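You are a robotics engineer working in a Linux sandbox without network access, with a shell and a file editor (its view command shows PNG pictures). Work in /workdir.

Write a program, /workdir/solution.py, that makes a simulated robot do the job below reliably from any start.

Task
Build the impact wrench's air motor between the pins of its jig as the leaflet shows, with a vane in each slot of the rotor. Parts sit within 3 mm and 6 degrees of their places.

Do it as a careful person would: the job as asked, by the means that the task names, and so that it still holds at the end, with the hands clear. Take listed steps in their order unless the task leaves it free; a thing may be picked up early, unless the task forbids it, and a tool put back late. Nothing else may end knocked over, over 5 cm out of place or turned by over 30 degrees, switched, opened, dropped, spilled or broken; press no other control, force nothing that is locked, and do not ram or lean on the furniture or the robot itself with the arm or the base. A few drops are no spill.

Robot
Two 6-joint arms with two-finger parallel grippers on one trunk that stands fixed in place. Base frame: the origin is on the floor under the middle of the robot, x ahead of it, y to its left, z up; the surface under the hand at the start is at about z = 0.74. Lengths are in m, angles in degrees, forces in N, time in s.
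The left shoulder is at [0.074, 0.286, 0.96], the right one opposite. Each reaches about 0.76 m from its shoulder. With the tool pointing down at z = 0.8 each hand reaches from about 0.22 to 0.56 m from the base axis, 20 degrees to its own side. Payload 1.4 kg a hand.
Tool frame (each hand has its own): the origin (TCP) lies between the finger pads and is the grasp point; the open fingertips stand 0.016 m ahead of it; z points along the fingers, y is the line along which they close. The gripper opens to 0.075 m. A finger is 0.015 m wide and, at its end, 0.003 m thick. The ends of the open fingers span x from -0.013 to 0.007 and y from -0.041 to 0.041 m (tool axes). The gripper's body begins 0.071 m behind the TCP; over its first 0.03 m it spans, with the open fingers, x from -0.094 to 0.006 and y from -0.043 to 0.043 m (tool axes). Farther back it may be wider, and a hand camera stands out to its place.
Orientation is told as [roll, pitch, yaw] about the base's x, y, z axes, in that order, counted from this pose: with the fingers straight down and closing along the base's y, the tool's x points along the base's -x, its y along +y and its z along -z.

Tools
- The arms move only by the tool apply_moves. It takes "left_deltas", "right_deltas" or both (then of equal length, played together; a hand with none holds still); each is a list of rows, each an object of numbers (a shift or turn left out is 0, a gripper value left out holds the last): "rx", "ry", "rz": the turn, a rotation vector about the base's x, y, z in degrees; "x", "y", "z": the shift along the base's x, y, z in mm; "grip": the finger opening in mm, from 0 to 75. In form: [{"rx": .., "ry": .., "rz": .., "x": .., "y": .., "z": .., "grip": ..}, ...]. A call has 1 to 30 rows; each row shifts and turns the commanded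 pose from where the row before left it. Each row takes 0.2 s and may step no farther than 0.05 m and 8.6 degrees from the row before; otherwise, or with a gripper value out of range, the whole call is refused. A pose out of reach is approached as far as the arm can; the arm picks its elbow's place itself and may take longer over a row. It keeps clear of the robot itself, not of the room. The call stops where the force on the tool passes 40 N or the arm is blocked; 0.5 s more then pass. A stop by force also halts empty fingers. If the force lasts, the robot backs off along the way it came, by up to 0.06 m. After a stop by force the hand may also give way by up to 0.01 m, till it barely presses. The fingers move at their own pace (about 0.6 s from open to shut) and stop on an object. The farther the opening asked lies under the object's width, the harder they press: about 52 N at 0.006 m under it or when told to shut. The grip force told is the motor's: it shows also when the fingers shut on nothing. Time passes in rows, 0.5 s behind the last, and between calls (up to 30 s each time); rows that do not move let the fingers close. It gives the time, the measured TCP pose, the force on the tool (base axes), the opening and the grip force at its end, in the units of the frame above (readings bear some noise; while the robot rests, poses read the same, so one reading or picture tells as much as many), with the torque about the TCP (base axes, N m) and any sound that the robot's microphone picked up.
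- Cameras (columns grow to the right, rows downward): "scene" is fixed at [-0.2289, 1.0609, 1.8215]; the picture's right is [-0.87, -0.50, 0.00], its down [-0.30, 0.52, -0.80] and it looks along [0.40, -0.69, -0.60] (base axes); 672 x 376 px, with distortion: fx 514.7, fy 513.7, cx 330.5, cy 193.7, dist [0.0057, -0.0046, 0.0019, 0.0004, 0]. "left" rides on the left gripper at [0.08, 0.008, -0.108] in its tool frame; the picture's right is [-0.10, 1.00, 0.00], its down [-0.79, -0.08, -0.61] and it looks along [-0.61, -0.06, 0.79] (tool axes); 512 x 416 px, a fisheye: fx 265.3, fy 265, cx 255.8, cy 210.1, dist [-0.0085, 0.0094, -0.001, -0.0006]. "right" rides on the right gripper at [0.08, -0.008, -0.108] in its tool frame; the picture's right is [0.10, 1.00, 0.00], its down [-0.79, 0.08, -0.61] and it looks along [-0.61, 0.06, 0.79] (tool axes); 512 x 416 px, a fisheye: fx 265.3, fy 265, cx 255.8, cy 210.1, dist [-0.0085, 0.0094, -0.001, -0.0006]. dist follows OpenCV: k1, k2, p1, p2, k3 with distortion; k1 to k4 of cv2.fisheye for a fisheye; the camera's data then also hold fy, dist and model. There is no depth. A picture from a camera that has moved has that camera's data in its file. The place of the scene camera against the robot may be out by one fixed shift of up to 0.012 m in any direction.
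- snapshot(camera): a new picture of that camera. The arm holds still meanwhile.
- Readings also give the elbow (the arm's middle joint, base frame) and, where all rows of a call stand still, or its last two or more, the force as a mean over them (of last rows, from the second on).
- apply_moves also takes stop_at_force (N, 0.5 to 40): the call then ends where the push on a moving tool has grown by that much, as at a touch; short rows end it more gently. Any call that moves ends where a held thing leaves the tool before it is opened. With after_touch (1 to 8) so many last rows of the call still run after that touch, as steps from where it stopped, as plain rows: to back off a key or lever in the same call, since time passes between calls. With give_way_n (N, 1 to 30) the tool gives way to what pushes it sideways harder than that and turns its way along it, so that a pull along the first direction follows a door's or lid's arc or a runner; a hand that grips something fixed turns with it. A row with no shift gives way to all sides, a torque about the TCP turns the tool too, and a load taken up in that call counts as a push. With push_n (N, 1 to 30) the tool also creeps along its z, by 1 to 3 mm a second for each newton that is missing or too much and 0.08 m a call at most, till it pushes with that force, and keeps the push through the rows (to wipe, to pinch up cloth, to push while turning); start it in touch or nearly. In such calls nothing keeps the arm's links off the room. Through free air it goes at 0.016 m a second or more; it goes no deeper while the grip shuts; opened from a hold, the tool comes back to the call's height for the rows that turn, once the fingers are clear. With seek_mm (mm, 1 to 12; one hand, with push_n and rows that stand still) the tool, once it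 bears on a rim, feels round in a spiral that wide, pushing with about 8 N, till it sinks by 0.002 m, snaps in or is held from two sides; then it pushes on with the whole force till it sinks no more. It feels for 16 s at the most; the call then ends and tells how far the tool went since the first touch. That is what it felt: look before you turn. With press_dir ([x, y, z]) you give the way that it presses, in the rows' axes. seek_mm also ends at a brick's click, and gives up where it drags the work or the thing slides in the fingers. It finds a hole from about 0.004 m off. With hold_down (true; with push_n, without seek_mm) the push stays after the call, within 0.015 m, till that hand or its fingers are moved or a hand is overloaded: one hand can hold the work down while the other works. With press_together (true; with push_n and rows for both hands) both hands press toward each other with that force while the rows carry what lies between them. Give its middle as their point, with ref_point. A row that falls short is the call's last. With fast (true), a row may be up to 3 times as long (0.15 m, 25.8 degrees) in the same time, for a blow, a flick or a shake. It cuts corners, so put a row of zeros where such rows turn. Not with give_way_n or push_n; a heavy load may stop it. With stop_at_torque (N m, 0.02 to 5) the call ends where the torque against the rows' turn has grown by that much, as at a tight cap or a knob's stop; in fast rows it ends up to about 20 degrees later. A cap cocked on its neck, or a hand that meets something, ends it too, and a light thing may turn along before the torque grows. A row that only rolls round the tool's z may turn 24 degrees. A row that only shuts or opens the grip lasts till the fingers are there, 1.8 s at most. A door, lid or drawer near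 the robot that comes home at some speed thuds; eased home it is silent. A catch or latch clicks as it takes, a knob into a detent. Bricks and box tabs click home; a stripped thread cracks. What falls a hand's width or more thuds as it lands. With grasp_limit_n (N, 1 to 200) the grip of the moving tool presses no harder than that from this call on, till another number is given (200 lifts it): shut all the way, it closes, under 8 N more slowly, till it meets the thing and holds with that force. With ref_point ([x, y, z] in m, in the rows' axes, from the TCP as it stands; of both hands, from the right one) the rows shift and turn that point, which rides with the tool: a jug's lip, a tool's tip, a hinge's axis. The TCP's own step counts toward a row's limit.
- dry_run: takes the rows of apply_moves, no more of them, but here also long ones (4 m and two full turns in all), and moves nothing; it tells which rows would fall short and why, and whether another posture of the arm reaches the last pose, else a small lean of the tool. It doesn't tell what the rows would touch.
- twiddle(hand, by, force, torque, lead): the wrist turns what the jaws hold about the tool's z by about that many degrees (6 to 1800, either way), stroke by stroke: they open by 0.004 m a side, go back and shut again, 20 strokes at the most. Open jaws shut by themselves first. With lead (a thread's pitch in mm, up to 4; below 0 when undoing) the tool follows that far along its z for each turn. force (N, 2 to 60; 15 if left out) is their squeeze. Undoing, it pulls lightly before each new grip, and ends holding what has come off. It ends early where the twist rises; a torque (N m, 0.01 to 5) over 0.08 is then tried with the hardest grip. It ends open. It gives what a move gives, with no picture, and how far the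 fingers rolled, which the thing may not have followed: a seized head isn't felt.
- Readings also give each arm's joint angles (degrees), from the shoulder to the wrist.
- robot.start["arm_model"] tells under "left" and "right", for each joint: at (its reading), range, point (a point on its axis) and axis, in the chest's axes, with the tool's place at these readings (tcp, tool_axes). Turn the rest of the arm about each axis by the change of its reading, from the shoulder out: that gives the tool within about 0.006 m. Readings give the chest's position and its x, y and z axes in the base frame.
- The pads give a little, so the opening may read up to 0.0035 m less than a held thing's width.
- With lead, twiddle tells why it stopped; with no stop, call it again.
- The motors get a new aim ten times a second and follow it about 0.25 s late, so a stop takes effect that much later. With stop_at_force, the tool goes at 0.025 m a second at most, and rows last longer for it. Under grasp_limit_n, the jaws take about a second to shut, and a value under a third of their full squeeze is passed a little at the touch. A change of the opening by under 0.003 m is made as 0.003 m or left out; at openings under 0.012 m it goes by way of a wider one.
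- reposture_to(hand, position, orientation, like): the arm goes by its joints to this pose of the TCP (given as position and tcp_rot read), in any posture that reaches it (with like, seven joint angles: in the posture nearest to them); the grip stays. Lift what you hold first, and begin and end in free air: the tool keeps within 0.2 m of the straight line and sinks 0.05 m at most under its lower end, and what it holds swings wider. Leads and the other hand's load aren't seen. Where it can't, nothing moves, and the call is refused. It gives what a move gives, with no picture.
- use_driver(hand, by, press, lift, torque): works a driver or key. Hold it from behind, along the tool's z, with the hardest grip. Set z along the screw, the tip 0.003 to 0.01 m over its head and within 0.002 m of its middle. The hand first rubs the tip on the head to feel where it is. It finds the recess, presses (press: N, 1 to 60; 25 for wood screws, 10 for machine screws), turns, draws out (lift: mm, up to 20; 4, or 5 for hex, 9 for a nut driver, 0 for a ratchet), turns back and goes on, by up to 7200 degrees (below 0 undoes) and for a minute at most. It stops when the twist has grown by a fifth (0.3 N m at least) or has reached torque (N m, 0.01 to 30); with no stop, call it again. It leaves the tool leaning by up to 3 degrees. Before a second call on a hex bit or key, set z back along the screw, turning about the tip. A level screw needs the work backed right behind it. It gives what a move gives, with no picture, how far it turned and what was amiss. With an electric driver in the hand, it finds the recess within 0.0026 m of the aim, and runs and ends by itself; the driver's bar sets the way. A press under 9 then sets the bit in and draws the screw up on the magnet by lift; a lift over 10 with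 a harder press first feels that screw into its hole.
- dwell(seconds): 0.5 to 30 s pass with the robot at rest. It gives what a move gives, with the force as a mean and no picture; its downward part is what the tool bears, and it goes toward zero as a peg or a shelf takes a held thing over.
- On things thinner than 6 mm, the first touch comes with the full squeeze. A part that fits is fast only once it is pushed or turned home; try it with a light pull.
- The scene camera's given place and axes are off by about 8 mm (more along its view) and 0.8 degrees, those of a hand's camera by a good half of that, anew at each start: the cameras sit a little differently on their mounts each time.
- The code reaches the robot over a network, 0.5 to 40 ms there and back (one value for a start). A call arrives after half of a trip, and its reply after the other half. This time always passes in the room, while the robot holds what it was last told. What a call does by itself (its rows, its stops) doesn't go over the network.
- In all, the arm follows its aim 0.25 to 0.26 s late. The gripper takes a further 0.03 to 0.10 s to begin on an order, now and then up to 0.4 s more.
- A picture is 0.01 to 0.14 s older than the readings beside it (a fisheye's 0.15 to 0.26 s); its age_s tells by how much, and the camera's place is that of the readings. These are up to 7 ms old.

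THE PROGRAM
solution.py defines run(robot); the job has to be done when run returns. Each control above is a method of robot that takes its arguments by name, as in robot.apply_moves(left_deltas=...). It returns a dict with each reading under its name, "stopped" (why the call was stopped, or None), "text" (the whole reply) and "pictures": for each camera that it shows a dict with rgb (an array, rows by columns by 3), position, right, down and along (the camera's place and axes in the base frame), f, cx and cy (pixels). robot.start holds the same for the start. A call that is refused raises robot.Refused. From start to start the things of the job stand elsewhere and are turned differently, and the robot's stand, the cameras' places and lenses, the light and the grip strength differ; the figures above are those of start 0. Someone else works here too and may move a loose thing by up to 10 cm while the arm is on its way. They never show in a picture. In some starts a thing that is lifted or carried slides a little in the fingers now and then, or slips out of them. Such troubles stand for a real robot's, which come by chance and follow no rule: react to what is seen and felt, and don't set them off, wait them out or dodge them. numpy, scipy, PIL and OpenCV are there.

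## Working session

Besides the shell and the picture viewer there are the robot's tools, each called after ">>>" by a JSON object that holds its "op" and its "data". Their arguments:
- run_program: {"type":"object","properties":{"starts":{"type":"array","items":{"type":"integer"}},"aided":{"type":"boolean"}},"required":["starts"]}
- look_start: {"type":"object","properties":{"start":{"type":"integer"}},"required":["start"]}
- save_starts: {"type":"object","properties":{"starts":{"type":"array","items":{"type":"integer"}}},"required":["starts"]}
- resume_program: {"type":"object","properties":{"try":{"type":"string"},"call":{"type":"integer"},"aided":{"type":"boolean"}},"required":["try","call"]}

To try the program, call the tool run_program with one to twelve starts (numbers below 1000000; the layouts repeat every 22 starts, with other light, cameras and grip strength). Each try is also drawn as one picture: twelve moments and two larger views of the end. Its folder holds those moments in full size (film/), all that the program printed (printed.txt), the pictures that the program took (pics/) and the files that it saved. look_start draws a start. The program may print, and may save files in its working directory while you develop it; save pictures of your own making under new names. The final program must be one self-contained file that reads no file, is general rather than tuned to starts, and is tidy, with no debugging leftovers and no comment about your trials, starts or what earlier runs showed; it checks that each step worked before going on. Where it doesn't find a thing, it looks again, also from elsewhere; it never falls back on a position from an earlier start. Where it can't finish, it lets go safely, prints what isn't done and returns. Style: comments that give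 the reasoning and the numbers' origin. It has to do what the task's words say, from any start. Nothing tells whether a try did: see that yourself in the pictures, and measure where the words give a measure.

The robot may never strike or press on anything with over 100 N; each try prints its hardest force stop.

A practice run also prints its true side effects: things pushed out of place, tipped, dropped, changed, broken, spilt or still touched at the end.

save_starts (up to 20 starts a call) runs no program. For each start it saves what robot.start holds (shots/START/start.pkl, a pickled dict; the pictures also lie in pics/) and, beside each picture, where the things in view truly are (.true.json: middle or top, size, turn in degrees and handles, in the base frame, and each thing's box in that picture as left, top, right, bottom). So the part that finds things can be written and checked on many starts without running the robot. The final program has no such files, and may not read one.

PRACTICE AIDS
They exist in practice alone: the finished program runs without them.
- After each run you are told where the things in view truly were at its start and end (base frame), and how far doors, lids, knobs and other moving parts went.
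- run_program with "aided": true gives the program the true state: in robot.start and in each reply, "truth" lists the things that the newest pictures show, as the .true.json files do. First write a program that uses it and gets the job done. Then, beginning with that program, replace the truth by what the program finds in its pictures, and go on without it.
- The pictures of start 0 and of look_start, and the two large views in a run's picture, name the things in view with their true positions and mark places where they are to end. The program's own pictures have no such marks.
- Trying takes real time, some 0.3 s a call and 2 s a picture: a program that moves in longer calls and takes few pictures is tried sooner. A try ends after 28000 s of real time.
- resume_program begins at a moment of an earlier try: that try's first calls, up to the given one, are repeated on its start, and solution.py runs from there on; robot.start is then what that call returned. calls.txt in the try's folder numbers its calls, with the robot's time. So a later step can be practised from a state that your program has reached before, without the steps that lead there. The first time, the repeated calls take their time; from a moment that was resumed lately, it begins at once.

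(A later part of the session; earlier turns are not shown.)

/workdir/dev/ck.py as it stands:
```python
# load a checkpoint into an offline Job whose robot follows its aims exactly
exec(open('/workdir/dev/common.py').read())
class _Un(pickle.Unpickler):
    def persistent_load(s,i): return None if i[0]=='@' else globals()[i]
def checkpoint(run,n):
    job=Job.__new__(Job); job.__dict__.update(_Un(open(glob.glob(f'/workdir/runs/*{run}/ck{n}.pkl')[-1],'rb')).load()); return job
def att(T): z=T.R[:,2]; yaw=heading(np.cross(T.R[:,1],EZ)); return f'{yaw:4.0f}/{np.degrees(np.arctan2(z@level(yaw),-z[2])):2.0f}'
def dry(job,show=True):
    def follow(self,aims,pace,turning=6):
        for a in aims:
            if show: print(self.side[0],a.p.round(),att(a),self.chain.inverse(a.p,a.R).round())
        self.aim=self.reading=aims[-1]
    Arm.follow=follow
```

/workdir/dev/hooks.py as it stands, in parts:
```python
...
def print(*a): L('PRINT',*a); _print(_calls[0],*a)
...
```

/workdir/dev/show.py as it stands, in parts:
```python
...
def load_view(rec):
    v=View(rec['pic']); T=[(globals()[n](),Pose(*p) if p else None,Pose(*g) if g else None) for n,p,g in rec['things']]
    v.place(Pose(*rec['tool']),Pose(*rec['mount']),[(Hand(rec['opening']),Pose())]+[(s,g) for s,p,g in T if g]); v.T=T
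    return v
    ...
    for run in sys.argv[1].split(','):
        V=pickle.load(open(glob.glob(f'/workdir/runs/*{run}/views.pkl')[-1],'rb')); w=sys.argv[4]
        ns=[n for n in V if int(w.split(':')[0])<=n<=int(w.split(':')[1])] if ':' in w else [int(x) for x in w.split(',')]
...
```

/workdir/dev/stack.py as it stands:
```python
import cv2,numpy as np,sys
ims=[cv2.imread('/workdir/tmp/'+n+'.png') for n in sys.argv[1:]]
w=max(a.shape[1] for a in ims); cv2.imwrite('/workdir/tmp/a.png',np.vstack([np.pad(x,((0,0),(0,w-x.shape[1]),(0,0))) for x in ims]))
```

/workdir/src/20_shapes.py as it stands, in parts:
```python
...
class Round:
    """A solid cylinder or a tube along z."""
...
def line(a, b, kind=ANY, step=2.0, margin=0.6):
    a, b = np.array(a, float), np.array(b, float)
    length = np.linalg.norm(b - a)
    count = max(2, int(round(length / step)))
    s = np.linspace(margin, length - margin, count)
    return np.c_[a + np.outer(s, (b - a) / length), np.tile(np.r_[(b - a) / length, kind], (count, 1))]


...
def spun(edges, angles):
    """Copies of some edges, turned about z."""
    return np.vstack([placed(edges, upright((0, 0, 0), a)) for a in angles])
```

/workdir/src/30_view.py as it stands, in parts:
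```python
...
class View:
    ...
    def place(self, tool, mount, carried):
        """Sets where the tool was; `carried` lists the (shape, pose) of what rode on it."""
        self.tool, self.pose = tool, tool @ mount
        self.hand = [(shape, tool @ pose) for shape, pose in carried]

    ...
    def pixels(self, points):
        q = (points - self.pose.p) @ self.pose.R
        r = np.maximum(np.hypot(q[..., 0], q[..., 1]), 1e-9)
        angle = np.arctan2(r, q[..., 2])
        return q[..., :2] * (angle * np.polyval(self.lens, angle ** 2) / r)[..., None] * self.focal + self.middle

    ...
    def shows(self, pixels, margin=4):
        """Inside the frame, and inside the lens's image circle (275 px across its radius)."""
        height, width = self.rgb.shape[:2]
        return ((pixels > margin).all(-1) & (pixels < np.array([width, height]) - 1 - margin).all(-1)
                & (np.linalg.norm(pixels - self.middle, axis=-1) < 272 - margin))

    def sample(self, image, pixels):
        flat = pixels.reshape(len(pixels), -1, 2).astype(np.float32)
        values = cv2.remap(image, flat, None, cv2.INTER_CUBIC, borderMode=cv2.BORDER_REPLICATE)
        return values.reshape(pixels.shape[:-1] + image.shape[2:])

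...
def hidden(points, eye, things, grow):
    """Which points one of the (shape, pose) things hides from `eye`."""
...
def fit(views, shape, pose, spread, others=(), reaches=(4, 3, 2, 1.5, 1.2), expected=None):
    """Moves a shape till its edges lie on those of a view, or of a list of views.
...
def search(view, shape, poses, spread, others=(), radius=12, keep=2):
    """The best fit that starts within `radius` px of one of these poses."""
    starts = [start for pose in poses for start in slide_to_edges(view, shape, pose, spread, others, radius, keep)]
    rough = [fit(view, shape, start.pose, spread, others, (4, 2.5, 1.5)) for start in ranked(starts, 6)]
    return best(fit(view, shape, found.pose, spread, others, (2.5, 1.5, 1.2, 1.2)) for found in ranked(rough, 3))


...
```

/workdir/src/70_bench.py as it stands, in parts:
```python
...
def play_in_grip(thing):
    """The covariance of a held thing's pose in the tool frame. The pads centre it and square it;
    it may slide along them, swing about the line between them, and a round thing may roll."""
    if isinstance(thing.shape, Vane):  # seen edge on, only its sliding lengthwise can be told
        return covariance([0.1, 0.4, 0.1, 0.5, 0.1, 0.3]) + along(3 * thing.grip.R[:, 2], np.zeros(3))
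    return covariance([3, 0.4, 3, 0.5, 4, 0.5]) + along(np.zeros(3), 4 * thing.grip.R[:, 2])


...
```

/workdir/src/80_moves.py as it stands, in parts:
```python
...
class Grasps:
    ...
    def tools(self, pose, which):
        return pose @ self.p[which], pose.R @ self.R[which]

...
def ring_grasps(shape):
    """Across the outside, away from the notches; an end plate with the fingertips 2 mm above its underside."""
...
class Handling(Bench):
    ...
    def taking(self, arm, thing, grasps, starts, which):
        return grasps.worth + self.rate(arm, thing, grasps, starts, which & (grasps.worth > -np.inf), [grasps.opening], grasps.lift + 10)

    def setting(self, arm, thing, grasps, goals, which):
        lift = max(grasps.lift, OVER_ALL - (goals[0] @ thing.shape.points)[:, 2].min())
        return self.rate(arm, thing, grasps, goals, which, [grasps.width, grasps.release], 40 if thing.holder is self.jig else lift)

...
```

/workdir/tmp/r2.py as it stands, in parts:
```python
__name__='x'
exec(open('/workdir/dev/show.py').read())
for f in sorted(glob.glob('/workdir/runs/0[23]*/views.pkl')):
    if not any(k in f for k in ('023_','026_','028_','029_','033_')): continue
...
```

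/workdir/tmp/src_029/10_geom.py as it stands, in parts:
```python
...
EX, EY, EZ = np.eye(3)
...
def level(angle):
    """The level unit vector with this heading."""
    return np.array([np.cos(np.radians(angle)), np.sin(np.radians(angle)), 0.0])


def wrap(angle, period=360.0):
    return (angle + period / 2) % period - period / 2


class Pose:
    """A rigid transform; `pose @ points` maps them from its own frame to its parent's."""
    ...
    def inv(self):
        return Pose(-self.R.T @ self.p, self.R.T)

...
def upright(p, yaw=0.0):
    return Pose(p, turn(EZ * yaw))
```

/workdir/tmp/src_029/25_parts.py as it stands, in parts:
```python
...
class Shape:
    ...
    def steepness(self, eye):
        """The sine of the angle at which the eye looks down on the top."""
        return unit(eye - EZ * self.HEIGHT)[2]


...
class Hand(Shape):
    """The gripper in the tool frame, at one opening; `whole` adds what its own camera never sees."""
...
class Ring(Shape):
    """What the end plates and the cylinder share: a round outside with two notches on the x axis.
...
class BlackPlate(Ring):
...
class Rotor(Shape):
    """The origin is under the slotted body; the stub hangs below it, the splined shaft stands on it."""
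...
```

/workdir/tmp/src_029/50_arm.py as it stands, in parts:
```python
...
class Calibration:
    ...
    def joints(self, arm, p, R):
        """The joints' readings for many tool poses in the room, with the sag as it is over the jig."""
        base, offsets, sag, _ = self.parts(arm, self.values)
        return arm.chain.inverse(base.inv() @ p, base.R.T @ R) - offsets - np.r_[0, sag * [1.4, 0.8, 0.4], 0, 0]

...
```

```bash
cd /workdir && cat > tmp/r3.py <<'EOF'
__name__='x'
exec(open('/workdir/dev/show.py').read())
import re
rows=[]
for f in sorted(glob.glob('/workdir/runs/0[23]*/views.pkl')):
    if not any(k in f for k in ('028_','033_','023_','026_')): continue
    V=pickle.load(open(f,'rb')); log=open(f.replace('views.pkl','log.txt')).read()
    full=[];emp=[]
    for n in sorted(set(re.findall(r'\[(\d+)\]\s+slot -?\d+ (?:True|False)',log)),key=int)[:8]:
        v=load_view(V[int(n)]); rot=[p for s,p,g in v.T if isinstance(s,Rotor)][0]; known=[(s,p) for s,p,g in v.T if p and not g]
        ref=rot@spun(line((11,0,40),(16,0,40),step=1),range(30,360,60))[:,:3]; ref=ref[v.shows(v.pixels(ref)) & ~hidden(ref, v.pose.p, v.hand + known, 0.2)]
        r0=np.median(v.sample(v.colours,v.pixels(rot@spun(line((11,0,40),(16,0,40),step=1),range(30,360,60))[:,:3])),axis=0)
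        for k in range(6):
            pose=rot@upright((0,0,0),60*k)
            points = pose @ np.array([(x, y, Rotor.HEIGHT + 0.5) for x in range(9, 17) for y in (-0.8, 0, 0.8)])
            points = points[v.shows(v.pixels(points)) & ~hidden(points, v.pose.p, v.hand + known, 0.4)]
            if len(points)<13: continue
            C=v.sample(v.colours, v.pixels(points)); c=np.percentile(C[:, 0], 65); d=np.percentile(C[:,0]-C[:,1],65)
            (full if c>0.39 else emp).append((c,c-r0[0],d,d-r0[0]+r0[1]))
    if full and emp: print(f.split('/')[3],'full min',np.min(full,0).round(2).tolist(),'empty max',np.max(emp,0).round(2).tolist()); rows.append(np.r_[np.min(full,0),np.max(emp,0)])
rows=np.array(rows); print(rows[:,:4].min(0).round(2).tolist(),rows[:,4:].max(0).round(2).tolist())
EOF
python tmp/r3.py | sed 's/000000[0-9]*//g; s/99999[0-9]*//g'
```

```text
023_start133 full min [0.44, 0.23, 0.40, 0.34] empty max [0.23, 0.01, 0.25, 0.15]
023_start141 full min [0.58, 0.37, 0.6100000143051147, 0.49] empty max [0.34, 0.12, 0.34, 0.23]
023_start147 full min [0.57, 0.37, 0.62, 0.5] empty max [0.31, 0.10, 0.49, 0.37]
023_start148 full min [0.58, 0.41, 0.64, 0.62] empty max [0.34, 0.15, 0.56, 0.47]
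023_start149 full min [0.50, 0.34, 0.5400000214576721, 0.56] empty max [0.28, 0.10, 0.36000001430511475, 0.37]
023_start150 full min [0.57, 0.34, 0.6, 0.43] empty max [0.23, 0.01, 0.23, 0.10]
026_start198 full min [0.550000011920929, 0.34, 0.56, 0.44] empty max [0.28, 0.09, 0.41, 0.3]
026_start200 full min [0.62, 0.43, 0.6700000166893005, 0.58] empty max [0.25, 0.07, 0.34, 0.27000001072883606]
026_start202 full min [0.52, 0.31, 0.5400000214576721, 0.43] empty max [0.25, 0.03, 0.28, 0.15]
026_start203 full min [0.6, 0.38, 0.63, 0.52] empty max [0.37, 0.15, 0.62, 0.52]
026_start204 full min [0.47, 0.28, 0.49, 0.37] empty max [0.20, 0.00, 0.23, 0.10]
026_start205 full min [0.46, 0.25, 0.46, 0.34] empty max [0.27000001072883606, 0.05, 0.28, 0.17]
026_start206 full min [0.52, 0.33000001311302185, 0.52, 0.41] empty max [0.31, 0.10, 0.47, 0.37]
026_start209 full min [0.38, 0.18, 0.6, 0.49] empty max [0.38, 0.17, 0.63, 0.52]
026_start210 full min [0.38, 0.2, 0.5, 0.44] empty max [0.36000001430511475, 0.23, 0.56, 0.5400000214576721]
026_start211 full min [0.4, 0.18, 0.37, 0.23] empty max [0.37, 0.18, 0.44, 0.33000001311302185]
026_start212 full min [0.50, 0.31, 0.51, 0.4] empty max [0.31, 0.11, 0.51, 0.43]
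028_start226 full min [0.5, 0.28, 0.49, 0.36000001430511475] empty max [0.20, 0.0, 0.14, 0.01]
028_start227 full min [0.43, 0.23, 0.4, 0.28] empty max [0.28, 0.07, 0.34, 0.21]
028_start229 full min [0.56, 0.36000001430511475, 0.56, 0.46] empty max [0.25, 0.05, 0.23, 0.11]
028_start233 full min [0.40, 0.2, 0.37, 0.23] empty max [0.20, 0.0, 0.28, 0.15]
028_start234 full min [0.56, 0.36000001430511475, 0.56, 0.46] empty max [0.20, 0.00, 0.23, 0.10]
028_start237 full min [0.62, 0.43, 0.7200000286102295, 0.62] empty max [0.23, 0.02, 0.21, 0.10]
028_start238 full min [0.52, 0.33000001311302185, 0.52, 0.41] empty max [0.27000001072883606, 0.07, 0.28, 0.17]
033_start251 full min [0.5400000214576721, 0.36000001430511475, 0.550000011920929, 0.46] empty max [0.25, 0.05, 0.23, 0.20]
033_start252 full min [0.6, 0.37, 0.63, 0.50] empty max [0.25, 0.05, 0.28, 0.18]
033_start253 full min [0.56, 0.34, 0.56, 0.43] empty max [0.2, -0.00, 0.1, -0.01]
033_start254 full min [0.56, 0.36000001430511475, 0.58, 0.47] empty max [0.33000001311302185, 0.10, 0.40, 0.3]
033_start256 full min [0.56, 0.36000001430511475, 0.6, 0.46] empty max [0.28, 0.07, 0.28, 0.17]
033_start257 full min [0.58, 0.37, 0.63, 0.50] empty max [0.34, 0.12, 0.46, 0.33000001311302185]
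033_start258 full min [0.52, 0.34, 0.56, 0.46] empty max [0.21, 0.03, 0.18, 0.12]
[0.38, 0.18, 0.37, 0.23] [0.38, 0.23, 0.63, 0.5400000214576721]
```

```bash
cd /workdir && cat > tmp/r4.py <<'EOF'
__name__='x'
exec(open('/workdir/dev/show.py').read())
import re
rows=[]; ims=[]
for f in sorted(glob.glob('/workdir/runs/0[23]*/views.pkl')):
    if not any(k in f for k in ('028_','033_','023_','026_')): continue
    V=pickle.load(open(f,'rb')); log=open(f.replace('views.pkl','log.txt')).read(); shown=0
    for n in sorted(set(re.findall(r'\[(\d+)\]\s+slot -?\d+ (?:True|False)',log)),key=int)[:9]:
        v=load_view(V[int(n)]); rot=[p for s,p,g in v.T if isinstance(s,Rotor)][0]; known=[(s,p) for s,p,g in v.T if p and not g]; odd=[]
        for k in range(6):
            pose=rot@upright((0,0,0),60*k)
            points = pose @ np.array([(x, y, Rotor.HEIGHT + 0.5) for x in range(9, 17) for y in (-0.8, 0, 0.8)])
            points = points[v.shows(v.pixels(points)) & ~hidden(points, v.pose.p, v.hand + known, 0.4)]
            if len(points)<13: continue
            C=v.sample(v.colours, v.pixels(points)); c=np.percentile(C[:, 0], 65)
            rows.append((f.split('/')[3],int(n),k,c,np.median(C[:,1]),np.median(C[:,2]),Rotor().steepness(rot.inv()@v.pose.p)))
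            if 0.33<c<0.45: odd.append((v.pixels(pose@[21,0,40]),c))
        if odd and shown<2:
            shown+=1; c=v.pixels(rot@[0,0,40]); r=55; x0,y0=(c-r).astype(int); im=cv2.resize(v.rgb[max(y0,0):y0+2*r,max(x0,0):x0+2*r].astype(np.uint8),(330,330),interpolation=cv2.INTER_CUBIC)
            im=np.ascontiguousarray(im[::-1,::-1,::-1])
            for p,cc in odd: q=330-(p-[x0,y0])*3; cv2.putText(im,'%.2f'%cc,(int(q[0])-15,int(q[1])+5),0,.5,(255,0,0),2)
            cv2.putText(im,f.split('/')[3][-3:]+':'+n,(4,14),0,.5,(0,255,255),1); ims.append(im)
pickle.dump(rows,open('/workdir/tmp/slots.pkl','wb'))
ims=ims[:15]; ims+=[ims[0]*0]*(-len(ims)%5); cv2.imwrite('/workdir/tmp/a.png',np.vstack([np.hstack(ims[i:i+5]) for i in range(0,len(ims),5)]))
a=np.array([r[3:] for r in rows]); im=np.full((600,900,3),255,np.uint8)
for c,b,l,s in a: cv2.circle(im,(int(c*1000),int(100-l*300)),2,(0,0,0) if s>0.3 else (0,0,255),-1)
for x in range(1,9): cv2.putText(im,'%.1f'%(x/10),(x*100-10,595),0,.4,(0,0,255),1)
for l in (0,-.5,-1,-1.5): cv2.putText(im,'%.1f'%l,(5,int(100-l*300)),0,.4,(0,0,255),1)
cv2.imwrite('/workdir/tmp/b.png',im)
EOF
python tmp/r4.py; python dev/stack.py b a
```

```text
(no output)
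```

View /workdir/tmp/a.png

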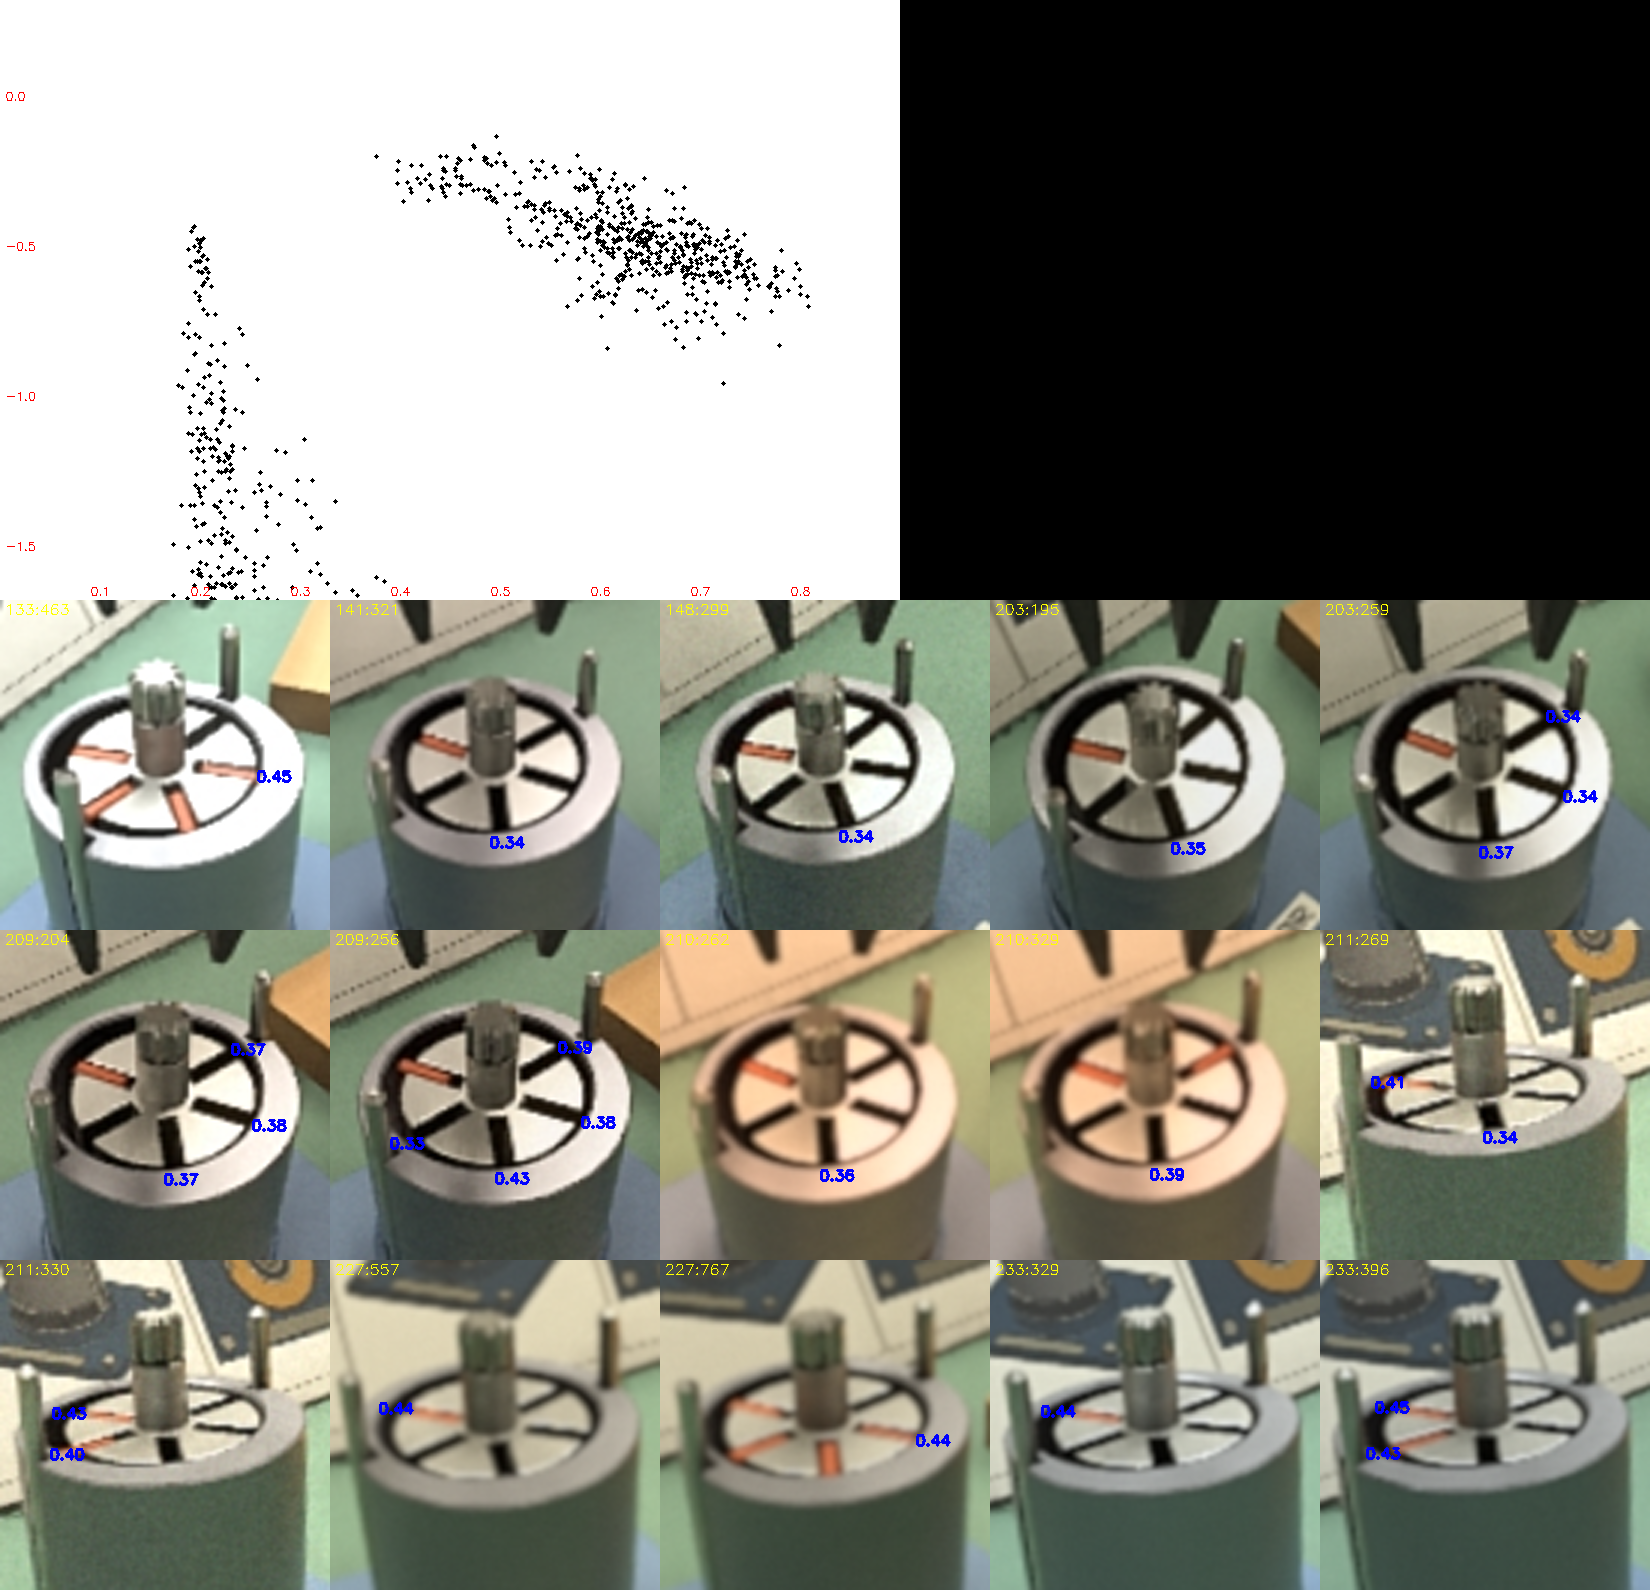

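```bash
cd /workdir && cat > tmp/l1.py <<'EOF'
import glob,re,sys
for f in sorted(glob.glob('/workdir/runs/*/log.txt')):
    if not any(k in f for k in sys.argv[1].split(',')): continue
    L=open(f).read().split('\n'); part='';lean='';seq=[]; lastmiss=''; stage=''
    def flush():
        if any(float(s[0])>3.5 for s in seq if s[0]!='T') or any(s[0]=='T' for s in seq): print(f.split('/')[3],'L%d'%(int(f.split('start')[1].split('/')[0])%22),part,lean,stage,' '.join(f'{a}{b}' for a,b in seq))
        seq.clear()
    for l in L:
        m=re.search(r'plan (\w+).* set yaw (-?\d+) lean (-?\d+)',l)
        if m: flush(); part=m[1]; lean=m[2]+'/'+m[3]
        m=re.search(r'>> (enter|seat) \[(.*?)\]',l)
        if m: flush(); stage=m[1]+' z'+m[2].split()[2]
        m=re.search(r'miss \[(.*?)\]',l)
        if m: v=m[1].split(); lastmiss=f'({v[0]},{v[1]})'
        m=re.search(r'<< lower (-?[\d.]+)',l)
        if m: seq.append((m[1],lastmiss))
        if 'TROUBLE lower' in l: seq.append(('T',lastmiss))
    flush()
EOF
python tmp/l1.py 023_,026_,028_,029_,033_ | cut -c1-220
```

```text
023_start146 L14 cylinder 30/50 enter z84.5 6.7(-0.4,-0.1) T(3.4,6.1)
023_start146 L14 cylinder 30/50 enter z84.5 7.0(0.1,0.4) 0.2(0.4,-0.3)
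023_start146 L14 cylinder 30/50 seat z28. T(2.9,-4.5)
023_start146 L14 cylinder 30/50 enter z84.5 5.9(-0.4,0.) -0.3(-0.1,0.1)
023_start146 L14 cylinder 30/50 seat z28. 7.2(0.5,-1.) 9.3(0.1,-0.6) 3.5(0.2,-0.8)
023_start147 L15 cylinder 36/35 enter z84.5 7.1(1.4,1.4) 0.8(0.3,-0.3)
023_start147 L15 cylinder 36/35 seat z28. 2.9(-0.1,0.4) 4.1(0.3,-0.1)
023_start148 L16 cylinder 42/20 enter z84.5 6.0(0.7,0.1) -2.0(-0.5,-0.2)
023_start148 L16 cylinder 42/20 seat z28. 4.5(-0.4,0.5) T(-6.1,5.6)
023_start148 L16 cylinder 42/20 enter z84.5 5.9(-0.2,-0.3) -2.2(-0.7,0.1)
023_start148 L16 cylinder 42/20 seat z28. 3.6(-0.,0.2) 3.1(-0.1,0.1)
023_start148 L16 bronze 36/15 seat z68. 2.5(-0.9,1.9) 5.8(-1.3,1.9) 5.5(-1.4,2.1)
026_start202 L4 bronze -60/20 seat z68. 2.5(0.4,-0.1) 3.8(0.5,-0.1)
026_start204 L6 black -36/45 enter z84.5 5.6(-1.1,-0.1) -0.3(-0.5,-0.7)
026_start206 L8 cylinder 42/20 enter z84.5 5.3(0.1,0.5) 1.4(-0.3,0.4)
026_start211 L13 cylinder 54/40 seat z28. 5.0(-0.7,0.1) 8.1(-0.6,0.1) 8.0(-0.5,0.1) 10.5(-1.6,0.6)
026_start212 L14 cylinder 30/50 enter z84.5 5.9(-0.4,-0.5) -0.9(0.6,-1.4)
026_start212 L14 rotor -25/50 enter z39. 5.1(1.1,0.) -2.0(0.2,-0.6)
028_start227 L7 cylinder 54/35 seat z28. 3.2(-0.5,0.) 4.0(-0.4,0.1)
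028_start227 L7 rotor -10/60 enter z39. 5.4(-0.4,1.4) 0.5(-0.6,1.5)
028_start229 L9 rotor 20/25 enter z39. 6.5(0.1,0.4) -0.3(-0.7,-0.7)
028_start233 L13 black -30/50 enter z84.5 6.5(1.6,1.1) 6.8(2.5,1.9) 6.6(2.1,1.) 6.6(1.3,1.4) 6.9(2.8,1.8) 7.1(2.8,1.4) 6.6(0.6,1.1) 6.5(2.5,1.4) 5.2(1.6,0.9)
028_start233 L13 black -30/50 enter z84.5 6.5(2.,1.3) 7.0(2.9,1.9) 7.2(2.9,1.5) 6.7(1.6,1.6) 6.8(2.9,2.) 3.4(1.5,1.4)
028_start233 L13 black -30/50 seat z16. 3.4(2.2,2.9) 5.7(2.2,2.9) 3.6(2.3,3.1)
028_start233 L13 rotor 30/40 enter z39. 6.0(0.4,-0.) -0.4(-0.1,-1.)
028_start233 L13 rotor 30/40 seat z28. 2.6(-0.1,-1.) 3.9(-0.1,-0.8)
028_start234 L14 cylinder 30/50 enter z84.5 6.0(-0.6,-1.1) -0.7(0.,-0.5)
028_start234 L14 rotor -73/50 enter z39. 5.6(0.5,-0.1) -1.1(1.1,-1.1)
028_start237 L17 bronze -60/15 seat z68. 3.2(-0.6,-0.8) 5.2(-0.6,-0.8)
033_start251 L9 rotor 30/25 enter z39. 7.8(0.8,0.4) 7.9(3.2,2.) -1.1(0.1,0.3)
033_start255 L13 black -30/50 enter z84.5 T(3.2,4.5)
033_start255 L13 black -30/50 enter z84.5 T(4.,5.8)
033_start255 L13 black -30/50 enter z84.5 T(3.7,5.2)
```

```bash
cd /workdir && cat > tmp/j2.py <<'EOF'
exec(open('/workdir/dev/ck.py').read())
for run in ('033_start255','028_start233','033_start256','028_start234'):
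    job=checkpoint(run,26); job.table=job.table
    for ring in (job.black,job.cylinder,job.bronze):
        g=ring_grasps(ring.shape); goals=[upright(ring.seat, yaw) for yaw in range(-90, 270, ring.shape.SYMMETRY)]
        for arm in job.arms:
            t=job.taking(arm,ring,g,[ring.pose],True)[0]; s=job.setting(arm,ring,g,goals,g.worth>-np.inf); out=[]
            for lean in range(25,51,5):
                w=g.lean==lean; k=np.unravel_index(np.where(w,s,-np.inf).argmax(),s.shape); p,R=g.tools(goals[k[0]],[k[1]]); j=job.calibration.joints(arm,p+EZ*100,R)[0]
                out.append(f'{lean}: {(s+t)[:,w].max():4.0f} set {s[:,w].max():3.0f} el {j[2]:2.0f}')
            print(run[-3:],ring.shape.NAME[:5],arm.side[0],' | '.join(out))
EOF
python tmp/j2.py
```

```text
255 black l 25: -inf set -inf el 14 | 30: -inf set -inf el 14 | 35: -inf set -inf el 14 | 40: -inf set  14 el 30 | 45: -inf set  22 el 50 | 50: -inf set  23 el 63
255 black r 25: -inf set -inf el 14 | 30: -inf set -inf el 14 | 35: -inf set  25 el 41 | 40: -inf set  24 el 56 | 45: -inf set  24 el 69 | 50: -inf set  24 el 79
255 cylin l 25: -inf set -inf el 14 | 30: -inf set -inf el 14 | 35: -inf set -inf el 14 | 40: -inf set -inf el 14 | 45:   55 set  30 el 40 | 50:   54 set  30 el 55
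255 cylin r 25: -inf set -inf el 14 | 30: -inf set -inf el 14 | 35:   51 set  27 el 35 | 40:   55 set  30 el 51 | 45:   52 set  30 el 63 | 50:   54 set  30 el 73
255 bronz l 25: -inf set -inf el 14 | 30: -inf set -inf el 14 | 35: -inf set -inf el 14 | 40:   31 set  17 el 14 | 45:   55 set  30 el 31 | 50:   55 set  30 el 28
255 bronz r 25: -inf set -inf el 14 | 30: -inf set -inf el 14 | 35: -inf set  29 el 14 | 40: -inf set  30 el 45 | 45: -inf set  30 el 59 | 50: -inf set  30 el 70
233 black l 25: -inf set -inf el 14 | 30: -inf set -inf el 14 | 35: -inf set -inf el 14 | 40: -inf set  14 el 30 | 45: -inf set  22 el 50 | 50: -inf set  23 el 63
233 black r 25: -inf set -inf el 14 | 30: -inf set -inf el 14 | 35: -inf set  26 el 42 | 40: -inf set  24 el 57 | 45: -inf set  24 el 70 | 50: -inf set  24 el 80
233 cylin l 25: -inf set -inf el 14 | 30: -inf set -inf el 14 | 35: -inf set -inf el 14 | 40: -inf set -inf el 14 | 45:   55 set  30 el 40 | 50:   54 set  30 el 51
233 cylin r 25: -inf set -inf el 14 | 30: -inf set -inf el 14 | 35:   52 set  27 el 35 | 40:   56 set  30 el 51 | 45:   54 set  30 el 64 | 50:   54 set  30 el 73
233 bronz l 25: -inf set -inf el 14 | 30: -inf set -inf el 14 | 35: -inf set -inf el 14 | 40:   31 set  17 el 14 | 45:   55 set  30 el 31 | 50:   55 set  30 el 28
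233 bronz r 25: -inf set -inf el 14 | 30: -inf set -inf el 14 | 35: -inf set  30 el 14 | 40: -inf set  30 el 45 | 45: -inf set  30 el 59 | 50: -inf set  30 el 70Traceback (most recent call last):
  File "/workdir/tmp/j2.py", line 3, in <module>
    job=checkpoint(run,26); job.table=job.table
  File "<string>", line 6, in checkpoint
IndexError: list index out of range
```

```bash
cd /workdir && python dev/show.py 033_start255 4 400 31,34,52,55 BlackPlate && cp tmp/a.png tmp/b.png && python dev/show.py 033_start255 4 400 31,34,52,55 BlackPlate nomarks && python dev/stack.py b a
```

```text
(no output)
```

View /workdir/tmp/a.png

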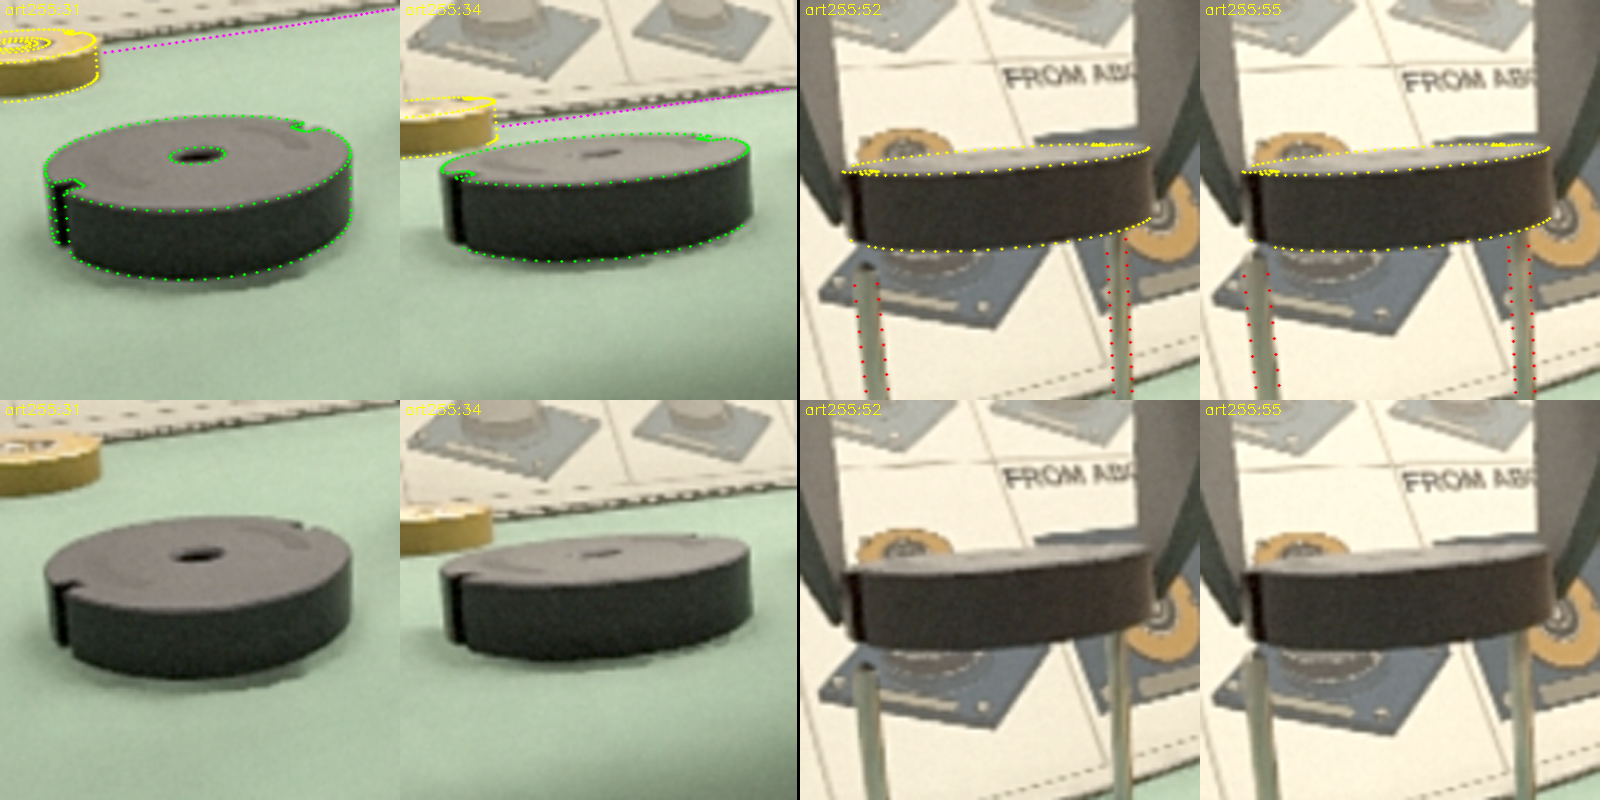

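```bash
cd /workdir && cat tmp/b1.py; python tmp/b1.py 023_,026_,028_,029_,033_ 2>&1 | tail -50
```

```text
import re,glob,numpy as np,sys
num=lambda s:[float(x) for x in re.findall(r'-?\d+\.?\d*',s)]
rows={}
for d in sorted(sum((glob.glob(f'/workdir/runs/{p}*/') for p in sys.argv[1].split(',')),[])):
    try: Ls=open(d+'log.txt').read().split('\n')
    except: continue
    name=None; inseat=False; held=None; fails=0
    for l in Ls:
        m=re.search(r'plan (\w+).* set yaw (\S+) lean (\S+) goal',l)
        if m: name,yaw,lean=m[1],float(m[2]),float(m[3]); inseat=False; fails=0; held=None
        if '>> seat' in l: inseat=True; held=None
        if '<< lower' in l and not inseat and num(l)[-1]>3.5: fails+=1
        if inseat and 'held' in l and held is None: held=num(l.split('held')[1])
        if '>> let_go' in l and inseat and name in('black','cylinder','bronze') and held:
            u=np.array([np.cos(np.radians(yaw)),np.sin(np.radians(yaw))]); v=np.array([-u[1],u[0]])
            rows.setdefault(name,[]).append((lean,held[:2]@u,held[:2]@v*np.sign(yaw),fails,d[-4:-1])); inseat=False
for n,r in rows.items():
    print(n)
    for lean in sorted({x[0] for x in r}):
        s=[x for x in r if x[0]==lean]; a=np.array([x[1:4] for x in s])
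        print(f'  lean {lean:.0f} n {len(s)} depth {a[:,0].mean():.1f} sd {a[:,0].std():.1f} side {a[:,1].mean():.1f} sd {a[:,1].std():.1f} fails {a[:,2].astype(int).tolist()}')
black
  lean 10 n 2 depth 0.6 sd 0.3 side -0.1 sd 0.4 fails [0, 0]
  lean 15 n 2 depth 0.6 sd 0.1 side 0.3 sd 0.1 fails [0, 0]
  lean 20 n 4 depth 0.4 sd 1.5 side 0.1 sd 0.3 fails [0, 0, 0, 0]
  lean 25 n 1 depth 1.9 sd 0.0 side 0.1 sd 0.0 fails [0]
  lean 30 n 26 depth 0.7 sd 1.0 side 0.1 sd 0.2 fails [0, 0, 0, 0, 0, 0, 0, 0, 0, 0, 0, 0, 0, 0, 0, 0, 0, 0, 0, 0, 0, 0, 0, 0, 0, 0]
  lean 35 n 2 depth 1.0 sd 0.9 side 0.1 sd 0.0 fails [0, 0]
  lean 45 n 1 depth 2.9 sd 0.0 side -0.0 sd 0.0 fails [1]
  lean 50 n 2 depth 3.1 sd 0.6 side 0.2 sd 0.3 fails [0, 14]
cylinder
  lean 15 n 3 depth -0.1 sd 0.4 side 0.2 sd 0.2 fails [0, 0, 0]
  lean 20 n 12 depth 0.0 sd 0.4 side 0.1 sd 0.2 fails [1, 0, 0, 0, 1, 0, 0, 0, 0, 0, 0, 0]
  lean 25 n 7 depth 0.1 sd 0.4 side 0.2 sd 0.2 fails [0, 0, 0, 0, 0, 0, 0]
  lean 30 n 3 depth 0.5 sd 0.4 side 0.1 sd 0.1 fails [0, 0, 0]
  lean 35 n 6 depth 0.5 sd 0.6 side 0.1 sd 0.2 fails [0, 1, 0, 0, 0, 0]
  lean 40 n 3 depth -0.3 sd 1.2 side 0.1 sd 0.2 fails [0, 0, 0]
  lean 50 n 4 depth 0.4 sd 1.1 side 0.1 sd 0.1 fails [2, 1, 1, 0]
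bronze
  lean 15 n 7 depth -1.2 sd 0.4 side 0.3 sd 0.1 fails [0, 0, 0, 0, 0, 0, 0]
  lean 20 n 13 depth -0.2 sd 0.5 side 0.2 sd 0.2 fails [0, 0, 0, 0, 0, 0, 0, 0, 0, 0, 0, 0, 0]
  lean 25 n 2 depth -0.7 sd 0.7 side 0.2 sd 0.1 fails [0, 0]
  lean 30 n 4 depth 0.3 sd 0.4 side 0.2 sd 0.2 fails [0, 0, 0, 0]
  lean 40 n 1 depth 1.3 sd 0.0 side 1.2 sd 0.0 fails [0]
  lean 45 n 2 depth 1.6 sd 0.1 side 0.6 sd 0.2 fails [0, 0]
```

```bash
cd /workdir && cat > tmp/b2.py <<'EOF'
__name__='x'
exec(open('/workdir/dev/show.py').read())
import re
cases=[]
for f in sorted(glob.glob('/workdir/runs/0[23]*/views.pkl')):
    if not any(k in f for k in ('023_','026_','028_','029_','033_')): continue
    name=None; free=[]; inseat=False; got=None
    for l in open(f.replace('views.pkl','log.txt')):
        n=re.match(r'\[(\d+)\]',l); n=n and int(n[1])
        m=re.search(r'plan (\w+).* set yaw (\S+) lean (\S+) goal',l)
        if m: name,yaw,lean=m[1],float(m[2]),float(m[3]); free=[]; inseat=False; seat=None
        if '  grip ' in l: free.append(n)
        if '>> seat' in l: inseat=True
        if inseat and 'held' in l and seat is None: seat=n
        if '>> let_go' in l and inseat and name=='black' and seat: got=(lean,yaw,free[-2:],seat); break
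    if got:
        V=pickle.load(open(f,'rb')); cases.append((f.split('/')[3],*got[:2],[V[k] for k in got[2]],V[got[3]]))
pickle.dump(cases,open('/workdir/tmp/black.pkl','wb'))
EOF
python tmp/b2.py; cat > tmp/b3.py <<'EOF'
__name__='x'
exec(open('/workdir/dev/show.py').read())
cases=pickle.load(open('/workdir/tmp/black.pkl','rb'))
class T: pass
def trial(shape):
    rows=[]
    for run,lean,yaw,free,seat in cases:
        sv=load_view(seat); out=[]
        for rec in free:
            v=load_view(rec); tool=v.tool; t=T(); t.shape=shape; t.grip=[g for s,p,g in v.T if g][0]
            others=[(s,tool.inv()@p) for s,p,g in v.T if p and not g]; v.place(Pose(),Pose(*rec['mount']),v.hand[:1] and [(Hand(rec['opening']),Pose())])
            for _ in range(3): f=fit(v,shape,t.grip,play_in_grip(t),others); t.grip=f.pose
            p=sv.tool@t.grip; out.append((p.p@level(yaw),wrap(p.yaw-90,180)*np.sign(yaw),f.score,f.count))
        rows.append((lean,*np.mean(out,0)))
    rows=np.array(rows)
    for lo,hi in ((10,20),(25,35),(45,45),(50,50)):
        a=rows[(rows[:,0]>=lo)&(rows[:,0]<=hi)]; print('  lean',lo,hi,'n',len(a),'depth %.1f sd %.1f yaw %.1f sd %.1f score %.2f count %d'%(a[:,1].mean(),a[:,1].std(),a[:,2].mean(),a[:,2].std(),a[:,3].mean(),a[:,4].mean()),a[:,1:3].round(1).tolist() if len(a)<4 else '')
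print('as is'); trial(BlackPlate())
class B2(BlackPlate):
    def __init__(s): s.solids=[Round(26.4,0,11.5,bore=4.9)]
print('small solid'); trial(B2())
class B3(B2):
    def edges(s,eye): return Ring.edges(s,eye)
print('no shrink'); trial(B3())
EOF
python tmp/b3.py
```

```text
as is
  lean 10 20 n 8 depth 0.5 sd 0.7 yaw 0.1 sd 0.4 score 0.67 count 146 
  lean 25 35 n 28 depth 0.6 sd 0.8 yaw 0.3 sd 0.4 score 0.69 count 158 
  lean 45 45 n 1 depth 1.1 sd 0.0 yaw -1.4 sd 0.0 score 0.65 count 120 [[1.1, -1.4]]
  lean 50 50 n 2 depth -0.5 sd 0.8 yaw 1.4 sd 0.3 score 0.66 count 123 [[-1.3, 1.1], [0.4, 1.6]]
small solid
  lean 10 20 n 8 depth 0.4 sd 0.7 yaw 0.0 sd 0.4 score 0.67 count 148 
  lean 25 35 n 28 depth 0.6 sd 0.8 yaw 0.3 sd 0.3 score 0.69 count 160 
  lean 45 45 n 1 depth 0.8 sd 0.0 yaw 0.5 sd 0.0 score 0.61 count 145 [[0.8, 0.5]]
  lean 50 50 n 2 depth 0.2 sd 0.3 yaw 0.8 sd 0.8 score 0.64 count 149 [[-0.1, -0.0], [0.6, 1.7]]
no shrink
  lean 10 20 n 8 depth 0.4 sd 0.7 yaw 0.0 sd 0.4 score 0.67 count 148 
  lean 25 35 n 28 depth 0.6 sd 0.8 yaw 0.3 sd 0.3 score 0.69 count 160 
  lean 45 45 n 1 depth 3.4 sd 0.0 yaw -0.1 sd 0.0 score 0.63 count 140 [[3.4, -0.1]]
  lean 50 50 n 2 depth 2.8 sd 0.5 yaw 0.3 sd 0.9 score 0.66 count 142 [[2.4, -0.7], [3.3, 1.2]]
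```

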